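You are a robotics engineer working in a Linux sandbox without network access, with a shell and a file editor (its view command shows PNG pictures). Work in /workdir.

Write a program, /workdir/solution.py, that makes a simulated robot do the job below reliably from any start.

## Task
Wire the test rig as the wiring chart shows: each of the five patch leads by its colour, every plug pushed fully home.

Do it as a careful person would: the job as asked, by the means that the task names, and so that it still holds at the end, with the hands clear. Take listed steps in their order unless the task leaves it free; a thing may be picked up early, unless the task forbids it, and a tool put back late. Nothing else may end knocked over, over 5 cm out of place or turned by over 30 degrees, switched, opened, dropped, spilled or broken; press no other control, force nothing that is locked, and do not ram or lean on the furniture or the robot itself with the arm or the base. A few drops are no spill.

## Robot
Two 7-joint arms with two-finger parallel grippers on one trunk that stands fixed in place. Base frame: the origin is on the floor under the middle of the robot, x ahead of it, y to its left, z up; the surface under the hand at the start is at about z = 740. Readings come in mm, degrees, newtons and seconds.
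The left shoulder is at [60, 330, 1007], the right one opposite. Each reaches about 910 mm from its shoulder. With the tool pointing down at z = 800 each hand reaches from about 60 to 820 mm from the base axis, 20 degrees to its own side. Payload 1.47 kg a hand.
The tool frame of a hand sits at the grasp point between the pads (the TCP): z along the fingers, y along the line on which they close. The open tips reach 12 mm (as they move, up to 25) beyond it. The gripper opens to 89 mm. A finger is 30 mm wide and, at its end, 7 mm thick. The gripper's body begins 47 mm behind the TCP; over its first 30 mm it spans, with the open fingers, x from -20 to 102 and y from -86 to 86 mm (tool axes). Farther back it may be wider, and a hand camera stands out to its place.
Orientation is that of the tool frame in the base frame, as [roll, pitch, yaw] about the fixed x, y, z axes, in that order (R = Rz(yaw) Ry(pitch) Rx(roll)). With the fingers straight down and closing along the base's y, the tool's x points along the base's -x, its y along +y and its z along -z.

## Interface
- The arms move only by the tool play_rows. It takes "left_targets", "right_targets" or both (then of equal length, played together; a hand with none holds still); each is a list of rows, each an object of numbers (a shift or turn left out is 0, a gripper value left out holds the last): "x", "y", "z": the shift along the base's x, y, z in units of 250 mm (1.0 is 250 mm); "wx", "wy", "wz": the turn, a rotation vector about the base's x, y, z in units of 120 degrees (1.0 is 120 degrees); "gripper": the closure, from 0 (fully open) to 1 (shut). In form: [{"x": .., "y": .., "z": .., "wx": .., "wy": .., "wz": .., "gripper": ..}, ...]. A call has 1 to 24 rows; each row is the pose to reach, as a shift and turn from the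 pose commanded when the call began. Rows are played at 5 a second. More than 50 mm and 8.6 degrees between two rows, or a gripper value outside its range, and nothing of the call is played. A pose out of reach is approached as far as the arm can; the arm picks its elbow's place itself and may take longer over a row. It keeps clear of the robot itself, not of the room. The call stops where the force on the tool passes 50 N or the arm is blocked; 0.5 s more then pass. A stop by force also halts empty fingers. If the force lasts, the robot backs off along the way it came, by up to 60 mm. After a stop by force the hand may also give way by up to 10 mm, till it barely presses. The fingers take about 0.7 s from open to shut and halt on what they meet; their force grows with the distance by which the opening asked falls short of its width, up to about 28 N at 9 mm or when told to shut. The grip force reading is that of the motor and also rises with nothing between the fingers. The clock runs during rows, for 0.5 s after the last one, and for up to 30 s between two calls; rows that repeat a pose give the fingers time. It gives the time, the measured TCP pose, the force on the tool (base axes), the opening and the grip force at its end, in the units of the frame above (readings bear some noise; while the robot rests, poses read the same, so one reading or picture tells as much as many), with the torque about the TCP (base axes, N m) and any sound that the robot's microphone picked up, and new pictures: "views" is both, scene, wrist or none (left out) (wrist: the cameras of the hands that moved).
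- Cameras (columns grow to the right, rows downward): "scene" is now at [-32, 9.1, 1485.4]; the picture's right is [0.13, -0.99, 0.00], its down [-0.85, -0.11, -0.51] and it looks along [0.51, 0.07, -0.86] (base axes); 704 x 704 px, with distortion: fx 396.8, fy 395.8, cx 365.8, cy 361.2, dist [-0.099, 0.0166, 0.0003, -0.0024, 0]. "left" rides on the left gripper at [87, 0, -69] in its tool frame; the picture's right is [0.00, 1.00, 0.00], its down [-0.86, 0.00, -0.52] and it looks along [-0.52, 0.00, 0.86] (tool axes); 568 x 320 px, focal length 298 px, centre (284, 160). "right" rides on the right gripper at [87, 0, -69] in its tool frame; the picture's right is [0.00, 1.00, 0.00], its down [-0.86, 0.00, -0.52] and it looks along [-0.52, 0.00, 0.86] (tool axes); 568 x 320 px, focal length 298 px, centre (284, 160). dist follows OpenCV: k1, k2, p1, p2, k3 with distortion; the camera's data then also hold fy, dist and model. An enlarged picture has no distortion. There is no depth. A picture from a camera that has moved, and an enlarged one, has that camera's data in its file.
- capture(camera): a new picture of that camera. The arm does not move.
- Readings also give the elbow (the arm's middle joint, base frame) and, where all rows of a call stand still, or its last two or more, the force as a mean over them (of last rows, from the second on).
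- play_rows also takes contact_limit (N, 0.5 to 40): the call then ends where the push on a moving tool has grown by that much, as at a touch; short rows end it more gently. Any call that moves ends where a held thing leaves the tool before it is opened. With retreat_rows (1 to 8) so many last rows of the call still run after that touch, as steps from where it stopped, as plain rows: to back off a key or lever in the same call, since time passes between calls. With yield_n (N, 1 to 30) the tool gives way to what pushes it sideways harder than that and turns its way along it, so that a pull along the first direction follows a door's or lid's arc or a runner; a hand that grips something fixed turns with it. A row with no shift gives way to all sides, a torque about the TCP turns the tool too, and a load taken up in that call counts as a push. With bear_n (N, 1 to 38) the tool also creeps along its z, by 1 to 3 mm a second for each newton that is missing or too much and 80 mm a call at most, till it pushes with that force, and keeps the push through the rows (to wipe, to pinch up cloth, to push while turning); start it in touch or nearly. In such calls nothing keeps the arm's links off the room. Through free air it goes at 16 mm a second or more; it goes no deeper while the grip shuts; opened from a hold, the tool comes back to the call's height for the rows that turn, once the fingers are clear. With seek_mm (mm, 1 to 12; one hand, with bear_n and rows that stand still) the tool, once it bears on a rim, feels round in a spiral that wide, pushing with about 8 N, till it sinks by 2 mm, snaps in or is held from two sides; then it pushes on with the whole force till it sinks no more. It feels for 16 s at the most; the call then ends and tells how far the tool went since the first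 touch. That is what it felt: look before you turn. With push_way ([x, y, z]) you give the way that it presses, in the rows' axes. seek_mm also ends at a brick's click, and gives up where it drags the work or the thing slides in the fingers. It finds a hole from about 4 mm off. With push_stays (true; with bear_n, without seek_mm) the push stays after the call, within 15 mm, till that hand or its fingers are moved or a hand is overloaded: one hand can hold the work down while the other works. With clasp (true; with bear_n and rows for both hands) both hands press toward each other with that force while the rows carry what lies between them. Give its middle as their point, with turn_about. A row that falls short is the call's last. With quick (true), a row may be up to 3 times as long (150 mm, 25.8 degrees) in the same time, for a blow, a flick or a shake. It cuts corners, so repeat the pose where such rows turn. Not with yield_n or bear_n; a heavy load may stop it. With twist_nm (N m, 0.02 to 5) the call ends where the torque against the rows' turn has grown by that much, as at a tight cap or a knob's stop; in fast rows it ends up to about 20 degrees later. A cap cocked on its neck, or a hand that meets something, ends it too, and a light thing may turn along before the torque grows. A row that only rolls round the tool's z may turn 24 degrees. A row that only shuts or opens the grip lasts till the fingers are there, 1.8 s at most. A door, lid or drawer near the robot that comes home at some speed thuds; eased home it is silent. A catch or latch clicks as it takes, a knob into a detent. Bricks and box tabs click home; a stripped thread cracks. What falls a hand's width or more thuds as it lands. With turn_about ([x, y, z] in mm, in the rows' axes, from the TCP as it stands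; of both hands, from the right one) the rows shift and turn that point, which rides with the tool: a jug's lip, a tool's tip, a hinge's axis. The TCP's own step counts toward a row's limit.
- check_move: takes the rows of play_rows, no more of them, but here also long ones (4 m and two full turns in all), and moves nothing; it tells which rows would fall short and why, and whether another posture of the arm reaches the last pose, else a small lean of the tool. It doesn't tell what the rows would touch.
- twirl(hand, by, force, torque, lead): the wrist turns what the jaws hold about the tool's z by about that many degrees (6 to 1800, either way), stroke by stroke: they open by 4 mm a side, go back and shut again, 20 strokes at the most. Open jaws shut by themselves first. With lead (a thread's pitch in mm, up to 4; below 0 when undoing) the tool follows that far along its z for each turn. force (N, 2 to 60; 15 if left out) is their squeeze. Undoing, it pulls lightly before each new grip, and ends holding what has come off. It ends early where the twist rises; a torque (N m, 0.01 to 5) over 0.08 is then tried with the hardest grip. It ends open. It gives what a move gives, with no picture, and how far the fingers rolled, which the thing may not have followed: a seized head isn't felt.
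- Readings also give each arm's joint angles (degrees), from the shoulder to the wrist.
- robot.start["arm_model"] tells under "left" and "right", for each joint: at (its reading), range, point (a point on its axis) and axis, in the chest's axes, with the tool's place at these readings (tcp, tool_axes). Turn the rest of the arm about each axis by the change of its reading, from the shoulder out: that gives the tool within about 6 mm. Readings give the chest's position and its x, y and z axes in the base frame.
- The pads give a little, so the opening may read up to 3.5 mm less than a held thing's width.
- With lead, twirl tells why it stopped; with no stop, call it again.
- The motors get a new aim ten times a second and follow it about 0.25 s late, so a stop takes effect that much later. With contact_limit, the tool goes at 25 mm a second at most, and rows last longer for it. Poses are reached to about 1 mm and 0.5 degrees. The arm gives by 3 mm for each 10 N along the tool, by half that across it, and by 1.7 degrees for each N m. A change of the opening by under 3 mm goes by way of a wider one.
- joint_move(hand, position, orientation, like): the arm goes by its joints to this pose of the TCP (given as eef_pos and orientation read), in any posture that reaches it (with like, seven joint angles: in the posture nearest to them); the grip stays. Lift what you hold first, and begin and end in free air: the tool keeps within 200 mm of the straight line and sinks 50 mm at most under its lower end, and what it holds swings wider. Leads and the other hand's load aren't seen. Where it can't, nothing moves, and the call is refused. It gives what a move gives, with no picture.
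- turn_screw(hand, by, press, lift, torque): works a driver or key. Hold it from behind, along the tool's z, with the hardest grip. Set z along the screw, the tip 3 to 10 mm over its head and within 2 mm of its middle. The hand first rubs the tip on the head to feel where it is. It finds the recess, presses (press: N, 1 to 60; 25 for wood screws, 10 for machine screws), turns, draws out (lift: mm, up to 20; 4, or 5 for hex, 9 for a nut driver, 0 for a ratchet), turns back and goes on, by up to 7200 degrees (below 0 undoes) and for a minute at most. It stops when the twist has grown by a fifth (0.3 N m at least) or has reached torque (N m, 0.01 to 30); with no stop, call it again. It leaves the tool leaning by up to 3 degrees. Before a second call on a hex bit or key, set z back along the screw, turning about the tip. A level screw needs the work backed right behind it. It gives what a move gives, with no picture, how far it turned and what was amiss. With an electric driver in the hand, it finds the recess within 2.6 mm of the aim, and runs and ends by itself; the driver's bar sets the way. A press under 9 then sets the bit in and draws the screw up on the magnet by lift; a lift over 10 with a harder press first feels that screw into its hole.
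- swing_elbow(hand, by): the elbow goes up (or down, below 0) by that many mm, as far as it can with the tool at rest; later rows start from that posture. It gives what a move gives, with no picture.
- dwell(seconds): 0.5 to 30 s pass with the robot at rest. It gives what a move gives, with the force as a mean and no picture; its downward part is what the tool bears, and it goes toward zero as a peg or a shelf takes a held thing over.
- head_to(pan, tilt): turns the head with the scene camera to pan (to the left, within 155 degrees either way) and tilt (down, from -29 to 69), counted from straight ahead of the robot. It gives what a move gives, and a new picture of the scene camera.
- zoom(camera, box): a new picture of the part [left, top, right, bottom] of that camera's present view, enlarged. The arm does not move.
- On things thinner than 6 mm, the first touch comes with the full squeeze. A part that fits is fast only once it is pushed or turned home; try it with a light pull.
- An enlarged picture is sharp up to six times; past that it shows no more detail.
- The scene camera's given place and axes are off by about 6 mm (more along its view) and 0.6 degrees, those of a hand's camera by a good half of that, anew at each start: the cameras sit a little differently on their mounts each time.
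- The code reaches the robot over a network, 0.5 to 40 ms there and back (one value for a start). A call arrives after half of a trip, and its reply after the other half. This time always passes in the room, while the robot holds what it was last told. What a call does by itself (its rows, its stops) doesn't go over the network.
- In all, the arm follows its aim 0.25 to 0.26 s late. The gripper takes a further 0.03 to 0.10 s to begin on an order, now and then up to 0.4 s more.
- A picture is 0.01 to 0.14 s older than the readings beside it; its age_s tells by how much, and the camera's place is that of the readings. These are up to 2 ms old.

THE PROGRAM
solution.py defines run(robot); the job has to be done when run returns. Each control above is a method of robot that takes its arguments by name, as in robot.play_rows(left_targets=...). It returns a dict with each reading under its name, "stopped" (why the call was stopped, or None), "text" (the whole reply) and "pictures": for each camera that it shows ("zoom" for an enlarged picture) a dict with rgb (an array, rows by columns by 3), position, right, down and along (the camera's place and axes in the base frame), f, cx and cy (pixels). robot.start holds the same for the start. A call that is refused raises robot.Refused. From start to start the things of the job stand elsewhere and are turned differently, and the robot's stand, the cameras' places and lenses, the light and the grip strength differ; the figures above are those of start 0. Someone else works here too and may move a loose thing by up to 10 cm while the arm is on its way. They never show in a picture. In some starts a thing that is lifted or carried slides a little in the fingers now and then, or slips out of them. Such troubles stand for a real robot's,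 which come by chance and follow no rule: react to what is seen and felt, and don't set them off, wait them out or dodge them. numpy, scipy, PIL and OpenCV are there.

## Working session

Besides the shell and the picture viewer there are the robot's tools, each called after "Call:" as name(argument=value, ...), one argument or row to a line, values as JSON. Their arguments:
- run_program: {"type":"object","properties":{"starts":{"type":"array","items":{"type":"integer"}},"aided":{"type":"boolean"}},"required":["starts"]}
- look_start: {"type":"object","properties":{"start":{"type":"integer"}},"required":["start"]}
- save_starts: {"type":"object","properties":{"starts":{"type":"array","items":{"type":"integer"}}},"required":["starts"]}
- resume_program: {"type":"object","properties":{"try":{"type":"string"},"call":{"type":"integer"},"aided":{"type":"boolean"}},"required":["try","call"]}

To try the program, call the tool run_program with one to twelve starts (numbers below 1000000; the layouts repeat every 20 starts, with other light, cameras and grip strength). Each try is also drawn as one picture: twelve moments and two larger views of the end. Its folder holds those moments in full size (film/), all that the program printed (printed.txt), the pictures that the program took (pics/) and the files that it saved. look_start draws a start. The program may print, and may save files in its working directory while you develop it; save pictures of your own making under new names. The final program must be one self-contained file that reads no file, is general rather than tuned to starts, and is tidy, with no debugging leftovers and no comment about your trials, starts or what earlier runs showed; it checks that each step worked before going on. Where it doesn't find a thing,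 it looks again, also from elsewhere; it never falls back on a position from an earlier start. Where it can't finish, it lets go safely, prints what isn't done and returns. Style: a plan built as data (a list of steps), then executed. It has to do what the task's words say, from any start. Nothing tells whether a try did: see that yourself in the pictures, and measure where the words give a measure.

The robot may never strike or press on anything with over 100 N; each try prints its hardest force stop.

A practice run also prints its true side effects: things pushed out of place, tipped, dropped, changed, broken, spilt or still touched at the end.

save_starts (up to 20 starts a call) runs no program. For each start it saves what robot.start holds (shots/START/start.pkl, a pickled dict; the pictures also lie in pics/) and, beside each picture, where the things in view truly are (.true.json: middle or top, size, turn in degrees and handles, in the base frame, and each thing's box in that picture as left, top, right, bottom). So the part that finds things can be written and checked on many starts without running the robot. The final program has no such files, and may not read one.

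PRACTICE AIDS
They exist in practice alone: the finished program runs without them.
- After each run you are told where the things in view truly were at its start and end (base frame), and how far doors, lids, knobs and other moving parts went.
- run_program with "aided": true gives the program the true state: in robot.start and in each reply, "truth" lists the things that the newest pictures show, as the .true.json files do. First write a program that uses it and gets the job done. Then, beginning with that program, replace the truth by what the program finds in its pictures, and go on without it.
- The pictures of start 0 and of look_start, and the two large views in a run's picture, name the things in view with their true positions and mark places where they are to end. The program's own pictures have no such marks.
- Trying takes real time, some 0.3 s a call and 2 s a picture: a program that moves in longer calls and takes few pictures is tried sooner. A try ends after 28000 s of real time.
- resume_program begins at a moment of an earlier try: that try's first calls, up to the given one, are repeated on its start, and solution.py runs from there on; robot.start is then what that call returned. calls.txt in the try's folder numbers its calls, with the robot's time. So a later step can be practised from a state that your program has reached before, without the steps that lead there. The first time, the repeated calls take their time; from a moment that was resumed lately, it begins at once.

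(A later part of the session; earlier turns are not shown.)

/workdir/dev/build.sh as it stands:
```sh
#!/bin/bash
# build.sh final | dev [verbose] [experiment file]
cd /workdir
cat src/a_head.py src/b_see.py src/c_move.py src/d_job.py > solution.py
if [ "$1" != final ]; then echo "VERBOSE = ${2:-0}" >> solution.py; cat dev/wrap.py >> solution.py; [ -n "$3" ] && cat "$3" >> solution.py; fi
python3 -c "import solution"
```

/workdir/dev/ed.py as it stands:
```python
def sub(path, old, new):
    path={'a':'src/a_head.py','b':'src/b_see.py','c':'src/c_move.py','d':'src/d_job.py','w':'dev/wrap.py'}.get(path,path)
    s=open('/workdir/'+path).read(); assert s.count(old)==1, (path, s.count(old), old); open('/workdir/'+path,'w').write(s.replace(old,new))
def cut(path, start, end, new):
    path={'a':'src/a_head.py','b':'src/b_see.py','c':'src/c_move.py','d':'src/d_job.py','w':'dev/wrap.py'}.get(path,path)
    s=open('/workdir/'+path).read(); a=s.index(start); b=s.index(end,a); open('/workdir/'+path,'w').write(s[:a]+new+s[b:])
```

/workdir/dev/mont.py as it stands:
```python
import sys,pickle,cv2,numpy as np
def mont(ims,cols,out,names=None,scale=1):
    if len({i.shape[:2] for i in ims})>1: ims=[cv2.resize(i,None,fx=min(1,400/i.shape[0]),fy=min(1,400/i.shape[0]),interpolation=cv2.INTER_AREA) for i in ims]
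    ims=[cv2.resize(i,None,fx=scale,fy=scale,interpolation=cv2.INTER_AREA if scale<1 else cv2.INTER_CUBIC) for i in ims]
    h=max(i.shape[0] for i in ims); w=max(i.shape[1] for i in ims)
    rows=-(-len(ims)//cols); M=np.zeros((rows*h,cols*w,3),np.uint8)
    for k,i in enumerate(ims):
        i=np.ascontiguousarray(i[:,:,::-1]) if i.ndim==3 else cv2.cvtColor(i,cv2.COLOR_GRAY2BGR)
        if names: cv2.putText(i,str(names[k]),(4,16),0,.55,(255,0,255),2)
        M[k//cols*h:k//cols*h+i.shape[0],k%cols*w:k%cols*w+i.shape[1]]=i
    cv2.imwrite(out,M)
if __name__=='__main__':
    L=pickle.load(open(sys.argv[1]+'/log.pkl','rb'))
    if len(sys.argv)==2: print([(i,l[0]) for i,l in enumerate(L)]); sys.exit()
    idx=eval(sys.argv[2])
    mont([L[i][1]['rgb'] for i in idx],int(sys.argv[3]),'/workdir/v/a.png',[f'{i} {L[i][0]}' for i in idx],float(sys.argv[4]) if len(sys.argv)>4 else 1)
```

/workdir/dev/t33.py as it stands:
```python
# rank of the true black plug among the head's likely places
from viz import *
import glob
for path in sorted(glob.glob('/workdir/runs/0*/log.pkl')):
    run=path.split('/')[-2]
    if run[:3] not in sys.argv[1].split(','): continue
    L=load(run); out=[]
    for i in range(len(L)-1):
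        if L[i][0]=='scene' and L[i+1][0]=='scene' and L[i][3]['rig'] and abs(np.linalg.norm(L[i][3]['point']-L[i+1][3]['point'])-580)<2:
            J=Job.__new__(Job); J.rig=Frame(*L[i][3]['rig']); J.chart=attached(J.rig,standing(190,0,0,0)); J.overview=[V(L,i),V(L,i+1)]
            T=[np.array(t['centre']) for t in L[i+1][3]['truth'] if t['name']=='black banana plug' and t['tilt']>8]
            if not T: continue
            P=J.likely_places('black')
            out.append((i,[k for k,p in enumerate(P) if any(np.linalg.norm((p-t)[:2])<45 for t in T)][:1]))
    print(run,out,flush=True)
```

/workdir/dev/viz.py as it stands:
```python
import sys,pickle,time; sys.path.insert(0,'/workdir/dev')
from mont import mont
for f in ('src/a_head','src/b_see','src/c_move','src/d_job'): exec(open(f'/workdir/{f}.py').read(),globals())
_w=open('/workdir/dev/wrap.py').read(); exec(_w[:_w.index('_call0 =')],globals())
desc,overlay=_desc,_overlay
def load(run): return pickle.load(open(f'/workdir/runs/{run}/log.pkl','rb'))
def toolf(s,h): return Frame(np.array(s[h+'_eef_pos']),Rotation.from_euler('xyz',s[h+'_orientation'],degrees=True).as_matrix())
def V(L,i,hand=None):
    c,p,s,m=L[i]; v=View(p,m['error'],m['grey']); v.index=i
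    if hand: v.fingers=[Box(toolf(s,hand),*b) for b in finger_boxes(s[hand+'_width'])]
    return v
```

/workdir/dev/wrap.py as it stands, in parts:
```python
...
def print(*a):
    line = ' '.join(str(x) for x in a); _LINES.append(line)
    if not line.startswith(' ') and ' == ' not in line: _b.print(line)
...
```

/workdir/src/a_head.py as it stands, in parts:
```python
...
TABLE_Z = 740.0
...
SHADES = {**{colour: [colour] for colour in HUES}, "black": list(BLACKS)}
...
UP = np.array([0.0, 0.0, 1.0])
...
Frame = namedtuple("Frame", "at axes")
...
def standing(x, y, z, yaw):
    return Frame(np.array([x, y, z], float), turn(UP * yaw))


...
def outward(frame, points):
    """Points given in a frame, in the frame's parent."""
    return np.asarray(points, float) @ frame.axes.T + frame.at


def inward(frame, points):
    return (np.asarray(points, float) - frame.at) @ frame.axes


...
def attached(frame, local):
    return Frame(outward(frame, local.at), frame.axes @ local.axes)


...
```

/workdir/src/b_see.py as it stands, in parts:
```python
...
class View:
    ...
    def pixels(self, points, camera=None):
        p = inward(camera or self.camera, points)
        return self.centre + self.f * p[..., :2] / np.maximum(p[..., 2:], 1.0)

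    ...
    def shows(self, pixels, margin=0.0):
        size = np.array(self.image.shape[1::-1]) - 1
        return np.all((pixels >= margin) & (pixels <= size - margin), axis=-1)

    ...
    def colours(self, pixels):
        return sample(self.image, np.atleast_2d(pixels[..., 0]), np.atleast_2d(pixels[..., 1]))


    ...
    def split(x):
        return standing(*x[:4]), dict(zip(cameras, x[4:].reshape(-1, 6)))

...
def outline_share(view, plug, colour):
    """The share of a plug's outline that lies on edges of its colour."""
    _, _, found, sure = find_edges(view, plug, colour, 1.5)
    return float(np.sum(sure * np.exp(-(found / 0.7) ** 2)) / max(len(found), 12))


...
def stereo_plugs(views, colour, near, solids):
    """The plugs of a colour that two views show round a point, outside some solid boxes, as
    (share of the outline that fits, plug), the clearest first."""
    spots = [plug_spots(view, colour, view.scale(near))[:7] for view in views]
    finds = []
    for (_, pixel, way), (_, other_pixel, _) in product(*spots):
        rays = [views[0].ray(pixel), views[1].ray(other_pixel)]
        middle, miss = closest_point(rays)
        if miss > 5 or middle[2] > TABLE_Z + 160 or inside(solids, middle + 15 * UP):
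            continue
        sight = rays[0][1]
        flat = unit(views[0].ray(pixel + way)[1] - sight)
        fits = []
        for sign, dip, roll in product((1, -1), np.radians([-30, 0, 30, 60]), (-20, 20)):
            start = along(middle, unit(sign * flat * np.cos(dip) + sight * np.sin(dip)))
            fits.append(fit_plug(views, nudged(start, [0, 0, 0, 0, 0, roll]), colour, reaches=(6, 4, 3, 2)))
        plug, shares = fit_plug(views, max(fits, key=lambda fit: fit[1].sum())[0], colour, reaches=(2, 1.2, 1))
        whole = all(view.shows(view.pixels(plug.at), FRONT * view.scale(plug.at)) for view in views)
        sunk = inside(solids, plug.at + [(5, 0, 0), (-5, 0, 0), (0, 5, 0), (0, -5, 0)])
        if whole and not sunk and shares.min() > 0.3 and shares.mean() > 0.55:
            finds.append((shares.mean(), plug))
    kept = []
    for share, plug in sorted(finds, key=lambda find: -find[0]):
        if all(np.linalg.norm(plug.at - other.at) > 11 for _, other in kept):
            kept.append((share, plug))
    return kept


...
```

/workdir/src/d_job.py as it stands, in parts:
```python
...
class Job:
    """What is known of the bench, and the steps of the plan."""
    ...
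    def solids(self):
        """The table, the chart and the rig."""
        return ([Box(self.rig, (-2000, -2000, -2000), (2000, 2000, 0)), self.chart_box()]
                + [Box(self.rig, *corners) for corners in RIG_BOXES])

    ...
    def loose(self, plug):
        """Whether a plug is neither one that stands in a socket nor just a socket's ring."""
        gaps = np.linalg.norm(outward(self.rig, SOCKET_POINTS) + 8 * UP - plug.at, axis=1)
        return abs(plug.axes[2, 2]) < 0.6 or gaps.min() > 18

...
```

```bash
cd /workdir; sed -i 's/,flush=True//' dev/t33.py; echo 'from builtins import print' >> dev/viz.py; python3 dev/t33.py 016,017,018,019,023
```

```text
016_start27 [(13, [0])]
016_start42 [(13, [0])]
017_start101 [(13, [0])]
017_start103 [(13, [0])]
017_start105 [(13, [0])]
017_start109 [(13, [0]), (33, [0])]
018_start104 [(13, [0]), (44, [0])]
018_start106 [(13, [0]), (39, [0])]
018_start108 [(13, [0]), (44, [0]), (52, [0]), (62, [0]), (92, [0])]
018_start110 [(13, [0]), (48, [0])]
018_start111 [(13, [0])]
018_start112 [(13, [0])]
018_start113 [(13, [0]), (34, [0])]
018_start115 [(13, [0]), (44, [0])]
018_start116 [(13, [0])]
018_start118 [(13, [0])]
018_start119 [(13, [0]), (36, [0]), (42, [0]), (48, [0]), (54, [0])]
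018_start120 [(13, [0]), (44, [0])]
019_start108 [(1, [0])]
023_start102 [(13, [0]), (43, [0])]
023_start107 [(13, [0])]
023_start114 [(13, [0]), (46, [0])]
023_start117 [(13, [0])]
023_start121 [(13, [0]), (34, [0]), (49, [1])]
023_start123 [(13, [0])]
023_start124 [(13, [0])]
023_start125 [(13, [0])]
023_start126 [(13, [0]), (44, [0]), (67, [0])]
023_start128 [(13, [0]), (33, [0]), (49, [0]), (59, [0])]
023_start130 [(13, [0])]
023_start139 [(13, [0])]
```

```bash
cd /workdir; cat > dev/t34.py <<'EOF'
# all stereo pairs (any colour asked) under a black shade: false finds
import viz,sys,re,glob
from viz import *
shade=sys.argv[2]; ims=[]
for path in sorted(glob.glob('/workdir/runs/0*/log.pkl')):
  run=path.split('/')[-2]
  if run[:3] not in sys.argv[1].split(','): continue
  L=load(run)
  for line in open(f'/workdir/runs/{run}/dev.txt'):
    k=re.match(r'\s+stereo #(\d+) (\w+) (\[.*?\])',line)
    if not k: continue
    i,col,near=int(k[1]),k[2],np.array(eval(k[3]))
    if col not in sys.argv[3].split(','): continue
    vs=[V(L,j,L[j][0]) for j in (i,i+1)]
    rig=Frame(*L[i][3]['rig'])
    J=Job.__new__(Job); J.rig=rig; J.chart=attached(rig,standing(190,0,0,0)); R=[p for _,p in stereo_plugs(vs,shade,near,J.solids()) if J.loose(p)]
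    T=[np.array(t['centre']) for t in L[i+1][3]['truth'] if t['name']=='black banana plug' and t['tilt']>8]
    vis=[t for t in T if all(v.shows(v.pixels(t),20) for v in vs)]
    out=[]
    for p in R:
        e=min([outward(p,[0,0,3])-t for t in T]+[np.full(3,99.)],key=np.linalg.norm)
        sh=[round(outline_share(v,p,shade),2) for v in vs]
        out.append(f"{'ok' if np.linalg.norm(e)<4 else 'FALSE'} {e.round(1) if np.linalg.norm(e)<4 else inward(rig,p.at).round()} {sh}")
        if np.linalg.norm(e)>=4: ims+=[overlay(v,p,shade,f'{run[-3:]} {i}',size=190) for v in vs]
    missed=[inward(rig,t).round().tolist() for t in vis if all(np.linalg.norm(outward(p,[0,0,3])-t)>4 for p in R)]
    print(run,i,col,' | '.join(out),('MISSED '+str(missed)) if missed else '',flush=True)
if ims: mont(ims[:48],8,sys.argv[4])
EOF
(timeout 570 python3 dev/t34.py 023 "shiny black" black,blue v/a.png > v/o1.txt &
timeout 570 python3 dev/t34.py 018,023 "black" black v/b.png > v/o2.txt ; wait); cat v/o1.txt; echo; grep -E "FALSE|MISSED" v/o2.txt; wc -l v/o2.txt
```

```text
023_start102 50 black ok [-0.2  0.5  0.2] [0.79, 0.87] | ok [ 0.3 -0.  -1.9] [0.86, 0.64] 
023_start102 55 black ok [ 0.6  0.3 -1.1] [0.94, 0.71] | FALSE [-80.  33.  45.] [0.6, 0.6] 
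023_start102 60 blue  
023_start102 65 blue  
023_start107 35 black ok [ 0.9 -1.3  1.5] [0.93, 0.88] | ok [ 1.5 -0.8  0.6] [0.84, 0.91] 
023_start107 40 black FALSE [-92.  33.  63.] [0.66, 0.58] | FALSE [-91.   8.  61.] [0.6, 0.63] MISSED [[-124.0, 67.0, 17.0]]
023_start107 45 blue  
023_start107 51 blue  
023_start107 56 blue FALSE [-78. -24.  43.] [0.59, 0.62] 
023_start114 37 black ok [-0.7 -0.2  1.3] [0.85, 0.75] MISSED [[-81.0, 371.0, 10.0]]
023_start114 42 black ok [-1.6  0.3  2.6] [0.78, 0.84] | FALSE [-78.  37.  42.] [0.59, 0.61] 
023_start114 48 black FALSE [-190.   68.   17.] [0.87, 0.69] MISSED [[-184.0, 68.0, 8.0]]
023_start114 53 blue  
023_start114 58 blue FALSE [-76. -27.  43.] [0.59, 0.58] 
023_start117 35 black ok [ 0.7 -0.7  2.1] [0.85, 0.89] | ok [ 1.4 -1.   1.4] [0.72, 0.87] 
023_start117 40 black ok [ 1.  -0.9  0.5] [0.83, 0.9] 
023_start117 45 blue  
023_start117 50 blue  
023_start121 41 black ok [ 0.6 -0.3  0.5] [0.9, 0.86] | ok [ 1.1 -0.3  0.1] [0.89, 0.86] | FALSE [-137.  364.   81.] [0.55, 0.58] 
023_start121 46 black ok [ 1.  -0.2  0.7] [0.7, 0.74] | FALSE [-95.   1.  67.] [0.57, 0.54] 
023_start121 51 black ok [ 1.1 -0.5  0.1] [0.77, 0.65] 
023_start121 53 black  
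023_start121 55 black  MISSED [[-95.0, 77.0, 16.0]]
023_start121 57 black  
023_start121 59 black  
023_start121 61 black  
023_start121 63 black  
023_start121 65 black  
023_start121 70 blue  
023_start121 75 blue FALSE [-77. -34.  40.] [0.58, 0.6] 
023_start123 35 black ok [1.  0.1 0.6] [0.89, 0.84] | ok [0.7 0.3 1.3] [0.85, 0.82] 
023_start123 40 black ok [ 1.7 -0.3 -0.2] [0.84, 0.88] 
023_start123 45 blue  
023_start123 50 blue FALSE [-78. -24.  43.] [0.6, 0.61] 
023_start124 35 black ok [0.5 0.2 2.1] [0.89, 0.83] | ok [0.9 0.1 2. ] [0.85, 0.79] 
023_start124 40 black ok [1.3 0.  0.2] [0.88, 0.89] 
023_start124 45 blue  
023_start124 50 blue  
023_start125 35 black ok [0.5 1.2 0.4] [0.91, 0.9] | ok [0.4 1.2 0.8] [0.87, 0.87] | FALSE [-117.  362.   82.] [0.57, 0.61] 
023_start125 40 black  MISSED [[-119.0, 43.0, 18.0]]
023_start125 45 blue  
023_start125 52 blue FALSE [-93. -28.  62.] [0.62, 0.57] | FALSE [-77. -24.  40.] [0.59, 0.6] | FALSE [-146.   -3.  137.] [0.61, 0.52] 
023_start126 35 black ok [-0.2  0.3  0.2] [0.9, 0.89] | ok [-0.5  0.8  0.9] [0.88, 0.86] 
023_start126 40 black ok [-0.8  0.6  1.1] [0.82, 0.84] 
023_start126 46 black ok [-0.1  0.1 -1.5] [0.96, 0.7] | FALSE [-75.  37.  39.] [0.56, 0.58] 
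023_start126 48 black FALSE [-241.  473.    8.] [0.59, 0.53] 
023_start126 50 black  
023_start126 52 black  
023_start126 54 black  
023_start126 56 black  
023_start126 63 black ok [-1.2  0.7  1.1] [0.77, 0.81] | FALSE [-78.  -5.  43.] [0.58, 0.57] | FALSE [-76.  44.  40.] [0.59, 0.52] 
023_start126 69 black ok [-0.2  0.4  0. ] [0.94, 0.7] 
023_start126 71 black  
023_start126 73 black  
023_start126 75 black  
023_start126 77 black  
023_start126 79 black  
023_start126 86 black ok [-0.2  1.2 -0.8] [0.92, 0.91] | FALSE [-77.  38.  41.] [0.54, 0.6] 
023_start126 94 blue  
023_start126 99 blue FALSE [-90. -33.  60.] [0.62, 0.6] | FALSE [-93.  17.  63.] [0.52, 0.63] 
023_start128 40 black ok [-0.3 -0.3  0.8] [0.87, 0.86] | ok [-0.3 -0.6  0.1] [0.9, 0.83] | FALSE [-118.  350.   82.] [0.47, 0.71] 
023_start128 45 black ok [-0.8 -0.4  0.3] [0.83, 0.83] | FALSE [-76.  45.  40.] [0.69, 0.57] 
023_start128 51 black  
023_start128 53 black FALSE [-125. -409.    7.] [0.67, 0.53] 
023_start128 55 black ok [-0.7 -0.3  0.9] [0.88, 0.9] | FALSE [-80.  42.  45.] [0.54, 0.64] 
023_start128 61 black  
023_start128 63 black  
023_start128 65 black ok [-0.5 -0.2  0.6] [0.91, 0.88] 
023_start128 70 blue  
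023_start128 75 blue  
023_start130 35 black ok [1. 0. 1.] [0.79, 0.76] | FALSE [-77. 166.  59.] [0.33, 0.79] MISSED [[-90.0, 370.0, 11.0]]
023_start130 40 black ok [ 1.7 -0.4  0.2] [0.9, 0.93] 
023_start130 45 blue  
023_start130 50 blue FALSE [-75. -33.  40.] [0.61, 0.55] 
023_start139 35 black ok [-0.  0.  0.] [0.9, 0.83] | ok [ 0.3 -0.3 -1. ] [0.82, 0.63] | FALSE [-127.  360.   81.] [0.5, 0.65] 
023_start139 40 black ok [ 0.7 -0.  -0. ] [0.81, 0.9] | FALSE [-76.  37.  41.] [0.62, 0.57] 
023_start139 45 blue  
023_start139 50 blue FALSE [-76. -20.  41.] [0.53, 0.58] 

018_start108 48 black ok [-0.   1.2  1. ] [0.92, 0.91] | FALSE [-82.  35.  47.] [0.76, 0.59] 
018_start108 94 black ok [ 1.   0.9 -1.4] [0.92, 0.96] | FALSE [-79. -16.  44.] [0.6, 0.52] | FALSE [-77.  33.  41.] [0.6, 0.51] 
018_start110 50 black ok [0.4 0.7 0.2] [0.83, 0.91] | FALSE [-83.  35.  49.] [0.69, 0.62] 
018_start111 40 black ok [ 0.8  0.4 -0. ] [0.9, 0.87] | FALSE [-77.  37.  42.] [0.59, 0.51] 
018_start113 46 black ok [ 1.  -0.9 -0.4] [0.9, 0.97] | FALSE [-75.  33.  39.] [0.64, 0.62] 
018_start116 40 black ok [-0.   0.7  0.3] [0.94, 0.93] | FALSE [-77.  33.  41.] [0.61, 0.51] 
018_start118 40 black ok [1.1 0.  1. ] [0.88, 0.93] | FALSE [-78.  36.  44.] [0.54, 0.63] 
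023_start102 55 black ok [ 0.4  0.2 -0.8] [0.9, 0.73] | FALSE [-76.  34.  40.] [0.66, 0.75] 
023_start107 40 black ok [ 2.3 -1.3 -0. ] [0.83, 0.92] | FALSE [-92.  33.  63.] [0.64, 0.58] 
023_start114 42 black ok [-1.6  0.3  2.5] [0.82, 0.84] | FALSE [-78.  37.  43.] [0.57, 0.59] | FALSE [-75.  17.  39.] [0.55, 0.6] 
023_start117 40 black ok [ 1.  -1.   0.7] [0.83, 0.89] | FALSE [-76.  36.  39.] [0.59, 0.54] 
023_start121 46 black  MISSED [[-95.0, 77.0, 16.0]]
023_start121 55 black  MISSED [[-95.0, 77.0, 16.0]]
023_start124 40 black ok [ 1.1 -0.1  0.5] [0.85, 0.92] | FALSE [-92.  27.  63.] [0.6, 0.51] 
023_start125 40 black ok [ 0.6  0.8 -1.2] [0.82, 0.92] | FALSE [-85.  43.  53.] [0.57, 0.57] 
023_start126 46 black  MISSED [[-180.0, 66.0, 9.0]]
023_start126 69 black FALSE [-76.  34.  39.] [0.53, 0.69] MISSED [[-183.0, 65.0, 9.0]]
023_start126 77 black FALSE [ 26. 162.  77.] [0.59, 0.56] 
023_start128 45 black ok [-1.  -0.7  0.8] [0.83, 0.82] | FALSE [-76.  44.  41.] [0.62, 0.63] | FALSE [-89.  -9.  58.] [0.62, 0.56] 
023_start128 55 black ok [-0.7 -0.3  0.8] [0.9, 0.92] | FALSE [-78.  35.  42.] [0.57, 0.73] 
023_start139 40 black ok [ 0.8 -0.1 -0. ] [0.85, 0.87] | FALSE [-93.  32.  63.] [0.58, 0.59] 
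93 v/o2.txt
```

```bash
cd /workdir; cat > dev/t35.py <<'EOF'
# stripes along the axis of true and false finds
import viz,sys,re,glob
from viz import *
rows=[]
for run in sys.argv[1].split(','):
  L=load(run)
  for line in open(f'/workdir/runs/{run}/dev.txt'):
    k=re.match(r'\s+stereo #(\d+) (\w+) (\[.*?\])',line)
    if not k: continue
    i,col,near=int(k[1]),k[2],np.array(eval(k[3]))
    vs=[V(L,j,L[j][0]) for j in (i,i+1)]
    rig=Frame(*L[i][3]['rig'])
    J=Job.__new__(Job); J.rig=rig; J.chart=attached(rig,standing(190,0,0,0))
    for shade in SHADES[col]:
      R=[(s,p) for s,p in stereo_plugs(vs,shade,near,J.solids()) if J.loose(p)]
      T=[np.array(t['centre']) for t in L[i+1][3]['truth'] if t['name']==col+' banana plug' and t['tilt']>8]
      for s,p in R:
        e=min([np.linalg.norm(outward(p,[0,0,3])-t) for t in T]+[99])
        st=[]
        for v in vs:
            rgb=np.sqrt(v.colours(v.pixels(outward(p,np.outer(np.arange(-10,11,2),UP))))[0])
            st.append(np.median(np.linalg.norm(np.diff(rgb,axis=0),axis=1)))
        print(run,i,shade,'ok' if e<4 else 'FALSE',round(e),round(s,2),np.round(st,3),inward(rig,p.at).round(),flush=True)
EOF
(timeout 570 python3 dev/t35.py 023_start102,023_start107,023_start114,023_start121,018_start108 > v/o1.txt &
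timeout 570 python3 dev/t35.py 023_start125,023_start126,023_start128,023_start139,023_start130 > v/o2.txt ; wait); cat v/o1.txt v/o2.txt | grep FALSE; cat v/o1.txt v/o2.txt | grep ' ok ' | python3 -c "
import sys,re,numpy as np
A=[(max(map(float,re.search(r'\[(.*?)\]',l)[1].split())),l.strip()) for l in sys.stdin]
A.sort(); print(len(A)); [print(a[1]) for a in A[-10:]]"
```

```text
023_start102 55 black FALSE 75 0.7 [0.042 0.001] [-76.  34.  40.]
023_start102 55 shiny black FALSE 75 0.6 [0.055 0.001] [-80.  33.  45.]
023_start107 40 black FALSE 66 0.61 [0.001 0.031] [-92.  33.  63.]
023_start107 40 shiny black FALSE 66 0.62 [0.002 0.042] [-92.  33.  63.]
023_start107 40 shiny black FALSE 80 0.61 [0.04  0.006] [-91.   8.  61.]
023_start114 42 black FALSE 66 0.58 [0.002 0.061] [-78.  37.  43.]
023_start114 42 black FALSE 79 0.58 [0.002 0.025] [-75.  17.  39.]
023_start114 42 shiny black FALSE 66 0.6 [0.002 0.061] [-78.  37.  42.]
023_start114 48 shiny black FALSE 8 0.78 [0.008 0.017] [-190.   68.   17.]
023_start121 41 shiny black FALSE 76 0.57 [0.014 0.016] [-137.  364.   81.]
023_start121 46 shiny black FALSE 91 0.56 [0.04  0.099] [-95.   1.  67.]
018_start108 35 shiny black FALSE 75 0.59 [0.017 0.018] [-119.  350.   81.]
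018_start108 48 black FALSE 99 0.67 [0.024 0.001] [-82.  35.  47.]
018_start108 79 green FALSE 7 0.71 [0.008 0.008] [-98.  73.  24.]
018_start108 94 black FALSE 83 0.56 [0.049 0.001] [-79. -16.  44.]
018_start108 94 black FALSE 88 0.55 [0.031 0.003] [-77.  33.  41.]
023_start125 35 shiny black FALSE 75 0.59 [0.022 0.013] [-117.  362.   82.]
023_start125 40 black FALSE 49 0.57 [0.05  0.033] [-85.  43.  53.]
023_start126 46 shiny black FALSE 99 0.57 [0.002 0.043] [-75.  37.  39.]
023_start126 48 shiny black FALSE 99 0.56 [0.002 0.001] [-241.  473.    8.]
023_start126 63 shiny black FALSE 91 0.58 [0.057 0.002] [-78.  -5.  43.]
023_start126 63 shiny black FALSE 55 0.55 [0.048 0.   ] [-76.  44.  40.]
023_start126 69 black FALSE 99 0.61 [0.043 0.001] [-76.  34.  39.]
023_start126 77 black FALSE 99 0.57 [0.007 0.007] [ 26. 162.  77.]
023_start126 86 shiny black FALSE 98 0.57 [0.001 0.064] [-77.  38.  41.]
023_start128 30 red FALSE 8 0.67 [0.005 0.025] [-135.  174.   14.]
023_start128 40 shiny black FALSE 76 0.59 [0.017 0.017] [-118.  350.   82.]
023_start128 45 black FALSE 64 0.63 [0.029 0.001] [-76.  44.  41.]
023_start128 45 black FALSE 99 0.59 [0.046 0.103] [-89.  -9.  58.]
023_start128 45 shiny black FALSE 64 0.63 [0.02  0.002] [-76.  45.  40.]
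023_start128 53 shiny black FALSE 99 0.6 [0.004 0.01 ] [-125. -409.    7.]
023_start128 55 black FALSE 99 0.65 [0.05  0.001] [-78.  35.  42.]
023_start128 55 shiny black FALSE 99 0.59 [0.004 0.026] [-80.  42.  45.]
023_start139 35 shiny black FALSE 78 0.57 [0.022 0.009] [-127.  360.   81.]
023_start139 40 black FALSE 74 0.58 [0.001 0.053] [-93.  32.  63.]
023_start139 40 shiny black FALSE 72 0.6 [0.001 0.055] [-76.  37.  41.]
023_start130 35 shiny black FALSE 99 0.56 [0.107 0.017] [-77. 166.  59.]
198
023_start102 45 red ok 1 0.9 [0.029 0.008] [-157.   52.    6.]
023_start128 80 green ok 2 0.83 [0.029 0.004] [-94. 285.  12.]
018_start108 25 red ok 1 0.87 [0.031 0.007] [-93. 437.  11.]
023_start128 45 black ok 1 0.82 [0.005 0.032] [-121.   76.   12.]
023_start128 45 shiny black ok 1 0.83 [0.004 0.032] [-121.   76.   11.]
023_start125 25 red ok 1 0.88 [0.034 0.006] [-99. 448.  11.]
018_start108 74 green ok 2 0.86 [0.041 0.005] [-95. 285.  12.]
023_start126 30 red ok 1 0.92 [0.042 0.004] [-131.  101.   22.]
023_start102 70 green ok 1 0.83 [0.044 0.008] [-104.  294.   12.]
023_start139 55 green ok 1 0.84 [0.047 0.004] [-100.  305.   11.]
```

```bash
cd /workdir; cat v/o1.txt v/o2.txt | grep ' ok ' | grep -v shiny | python3 -c "
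import sys,re,numpy as np
A=[(float(l.split(' ok ')[1].split()[1]),l.strip()) for l in sys.stdin]
A.sort(); print(len(A)); [print(a[1]) for a in A[:12]]"; grep -h "found c" runs/01[6-9]*/dev.txt runs/02*/dev.txt | python3 -c "
import sys,re,numpy as np
A=[]
for l in sys.stdin:
    c=eval(re.search(r'c(\[.*?\])',l)[1]); sh=eval(re.findall(r'\[.*?\]',l)[1]); t=float(re.search(r'tilt (\S+)',l)[1])
    A.append((round(np.mean(sh),2),c[2],t,c))
A.sort(); print(len(A)); [print(a) for a in A if a[0]<0.76 and a[2]>20]"
```

```text
162
023_start121 51 black ok 1 0.65 [0.017 0.005] [-91.  77.  18.]
023_start130 35 black ok 2 0.78 [0.016 0.01 ] [-87. 330.  10.]
023_start114 48 black ok 2 0.8 [0.007 0.007] [-182.   69.   11.]
023_start125 45 blue ok 1 0.8 [0.003 0.016] [ -92. -369.   12.]
023_start102 15 yellow ok 2 0.81 [0.005 0.006] [ -88. -263.   12.]
023_start102 30 red ok 1 0.81 [0.007 0.008] [-88. 214.  11.]
023_start121 41 black ok 1 0.81 [0.01  0.014] [-111.  376.   11.]
023_start125 15 yellow ok 1 0.81 [0.004 0.008] [ -93. -253.   12.]
023_start126 63 black ok 1 0.81 [0.015 0.015] [-111.   74.   11.]
023_start130 35 black ok 2 0.81 [0.019 0.004] [-86. 370.  11.]
018_start108 35 black ok 1 0.82 [0.01  0.016] [-94. 322.  11.]
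023_start102 50 black ok 1 0.82 [0.022 0.007] [-106.  370.   11.]
535
(np.float64(0.55), 776.0, 54.5, [384.6, 84.6, 776.0])
(np.float64(0.55), 779.3, 41.5, [340.2, 29.4, 779.3])
(np.float64(0.56), 775.0, 52.9, [386.6, 23.7, 775.0])
(np.float64(0.56), 776.6, 38.9, [348.6, -24.4, 776.6])
(np.float64(0.56), 779.2, 41.0, [337.3, 22.2, 779.2])
(np.float64(0.56), 791.8, 57.2, [336.2, 36.2, 791.8])
(np.float64(0.57), 777.5, 91.8, [334.7, -73.2, 777.5])
(np.float64(0.58), 780.5, 40.1, [333.0, -26.8, 780.5])
(np.float64(0.58), 780.6, 40.5, [341.8, -71.1, 780.6])
(np.float64(0.58), 796.3, 52.7, [332.1, -34.0, 796.3])
(np.float64(0.58), 796.7, 55.9, [332.2, -12.7, 796.7])
(np.float64(0.58), 867.4, 43.1, [273.7, 5.2, 867.4])
(np.float64(0.59), 779.1, 35.9, [337.2, 127.3, 779.1])
(np.float64(0.59), 797.3, 61.9, [370.0, 30.8, 797.3])
(np.float64(0.6), 776.6, 49.3, [337.5, -13.5, 776.6])
(np.float64(0.6), 779.7, 37.8, [345.6, 6.5, 779.7])
(np.float64(0.6), 780.9, 37.1, [343.9, -24.2, 780.9])
(np.float64(0.6), 787.5, 144.5, [342.3, 28.1, 787.5])
(np.float64(0.61), 776.6, 51.3, [391.2, -24.3, 776.6])
(np.float64(0.61), 776.8, 34.8, [339.0, 18.6, 776.8])
(np.float64(0.61), 800.9, 43.4, [328.8, -32.7, 800.9])
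(np.float64(0.62), 775.0, 58.9, [393.2, 27.2, 775.0])
(np.float64(0.62), 785.3, 139.7, [377.8, 82.9, 785.3])
(np.float64(0.62), 823.4, 36.2, [365.8, 146.0, 823.4])
(np.float64(0.63), 777.6, 35.2, [386.5, 73.8, 777.6])
(np.float64(0.64), 757.4, 55.7, [327.1, 66.7, 757.4])
(np.float64(0.64), 775.8, 39.3, [342.1, -19.4, 775.8])
(np.float64(0.64), 777.8, 36.2, [387.1, -77.0, 777.8])
(np.float64(0.64), 798.7, 49.1, [331.3, -4.2, 798.7])
(np.float64(0.65), 783.1, 141.5, [350.3, 14.6, 783.1])
(np.float64(0.65), 824.2, 33.3, [364.8, 85.6, 824.2])
(np.float64(0.66), 778.4, 35.7, [345.5, 23.5, 778.4])
(np.float64(0.66), 780.0, 34.5, [380.9, 89.1, 780.0])
(np.float64(0.66), 816.8, 44.4, [369.5, 82.8, 816.8])
(np.float64(0.68), 753.6, 71.3, [318.9, 218.7, 753.6])
(np.float64(0.68), 764.0, 50.0, [324.8, 100.0, 764.0])
(np.float64(0.7), 817.1, 41.1, [362.1, 138.8, 817.1])
(np.float64(0.71), 752.4, 94.7, [307.2, 365.3, 752.4])
(np.float64(0.72), 749.0, 83.3, [331.9, 269.3, 749.0])
(np.float64(0.72), 762.4, 64.4, [356.8, 117.1, 762.4])
(np.float64(0.74), 750.9, 93.6, [357.3, 409.9, 750.9])
(np.float64(0.74), 753.2, 91.4, [306.6, 365.7, 753.2])
(np.float64(0.74), 758.5, 53.6, [290.4, 48.6, 758.5])
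(np.float64(0.74), 814.3, 39.0, [414.9, 186.2, 814.3])
```

```bash
cd /workdir/dev; python3 - <<'EOF'
from ed import *
sub('b','''        if whole and not sunk and shares.min() > 0.3 and shares.mean() > 0.55:
''','''        needed = 0.62 if plug.at[2] < TABLE_Z + 30 else 0.72
        if whole and not sunk and shares.min() > 0.3 and shares.mean() > needed:
''')
EOF
cd ..; grep -h -B1 -A6 "left the fingers" runs/01[6-9]*/dev.txt runs/02*/dev.txt | grep -E "^ +[0-9.]+ [lr] n|left the|stereo" | cut -c1-230 | head -90
```

```text
connect black SUPPLY -: the plug left the fingers
  stereo #41 black [284.0, 322.0, 752.0] true [([292.0, 368.0, 751.0], -109.0, 90), ([285.0, 324.0, 751.0], -106.0, 90)]
connect red BRIDGE DC +: the plug left the fingers
  stereo #44 red [308.0, 61.0, 752.0] true [([304.0, 60.0, 751.0], 98.0, 80), ([401.0, 157.0, 827.0], -75.0, 0)]
connect black SUPPLY -: the plug left the fingers
  stereo #56 black [309.0, 366.0, 752.0] true [([306.0, 367.0, 751.0], -92.0, 90), ([293.0, 318.0, 751.0], -91.0, 90)]
connect black BRIDGE DC -: the plug left the fingers
  stereo #46 black [341.0, 42.0, 752.0] true [([338.0, 41.0, 754.0], 138.0, 63), ([458.0, 164.0, 827.0], -74.0, 1)]
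connect blue LOAD COM: the plug left the fingers
  stereo #57 blue [318.0, -289.0, 752.0] true [([316.0, -289.0, 751.0], -94.0, 90), ([308.0, -332.0, 751.0], -96.0, 90)]
connect black BRIDGE DC -: the plug left the fingers
  stereo #81 black [293.0, 67.0, 752.0] true [([291.0, 67.0, 751.0], 100.0, 80), ([408.0, 114.0, 827.0], -90.0, 0)]
connect blue LOAD COM: the plug left the fingers
  stereo #51 blue [296.0, -435.0, 752.0] true [([310.0, -395.0, 751.0], -111.0, 90), ([292.0, -433.0, 751.0], -112.0, 90)]
```

```bash
cd /workdir; dev/build.sh dev 0; grep -h "no longer" runs/0*/dev.txt | head
```

```text
connect black BRIDGE DC -: the black plug is no longer in its place
connect black BRIDGE DC -: the black plug is no longer in its place
connect black BRIDGE DC -: the black plug is no longer in its place
```

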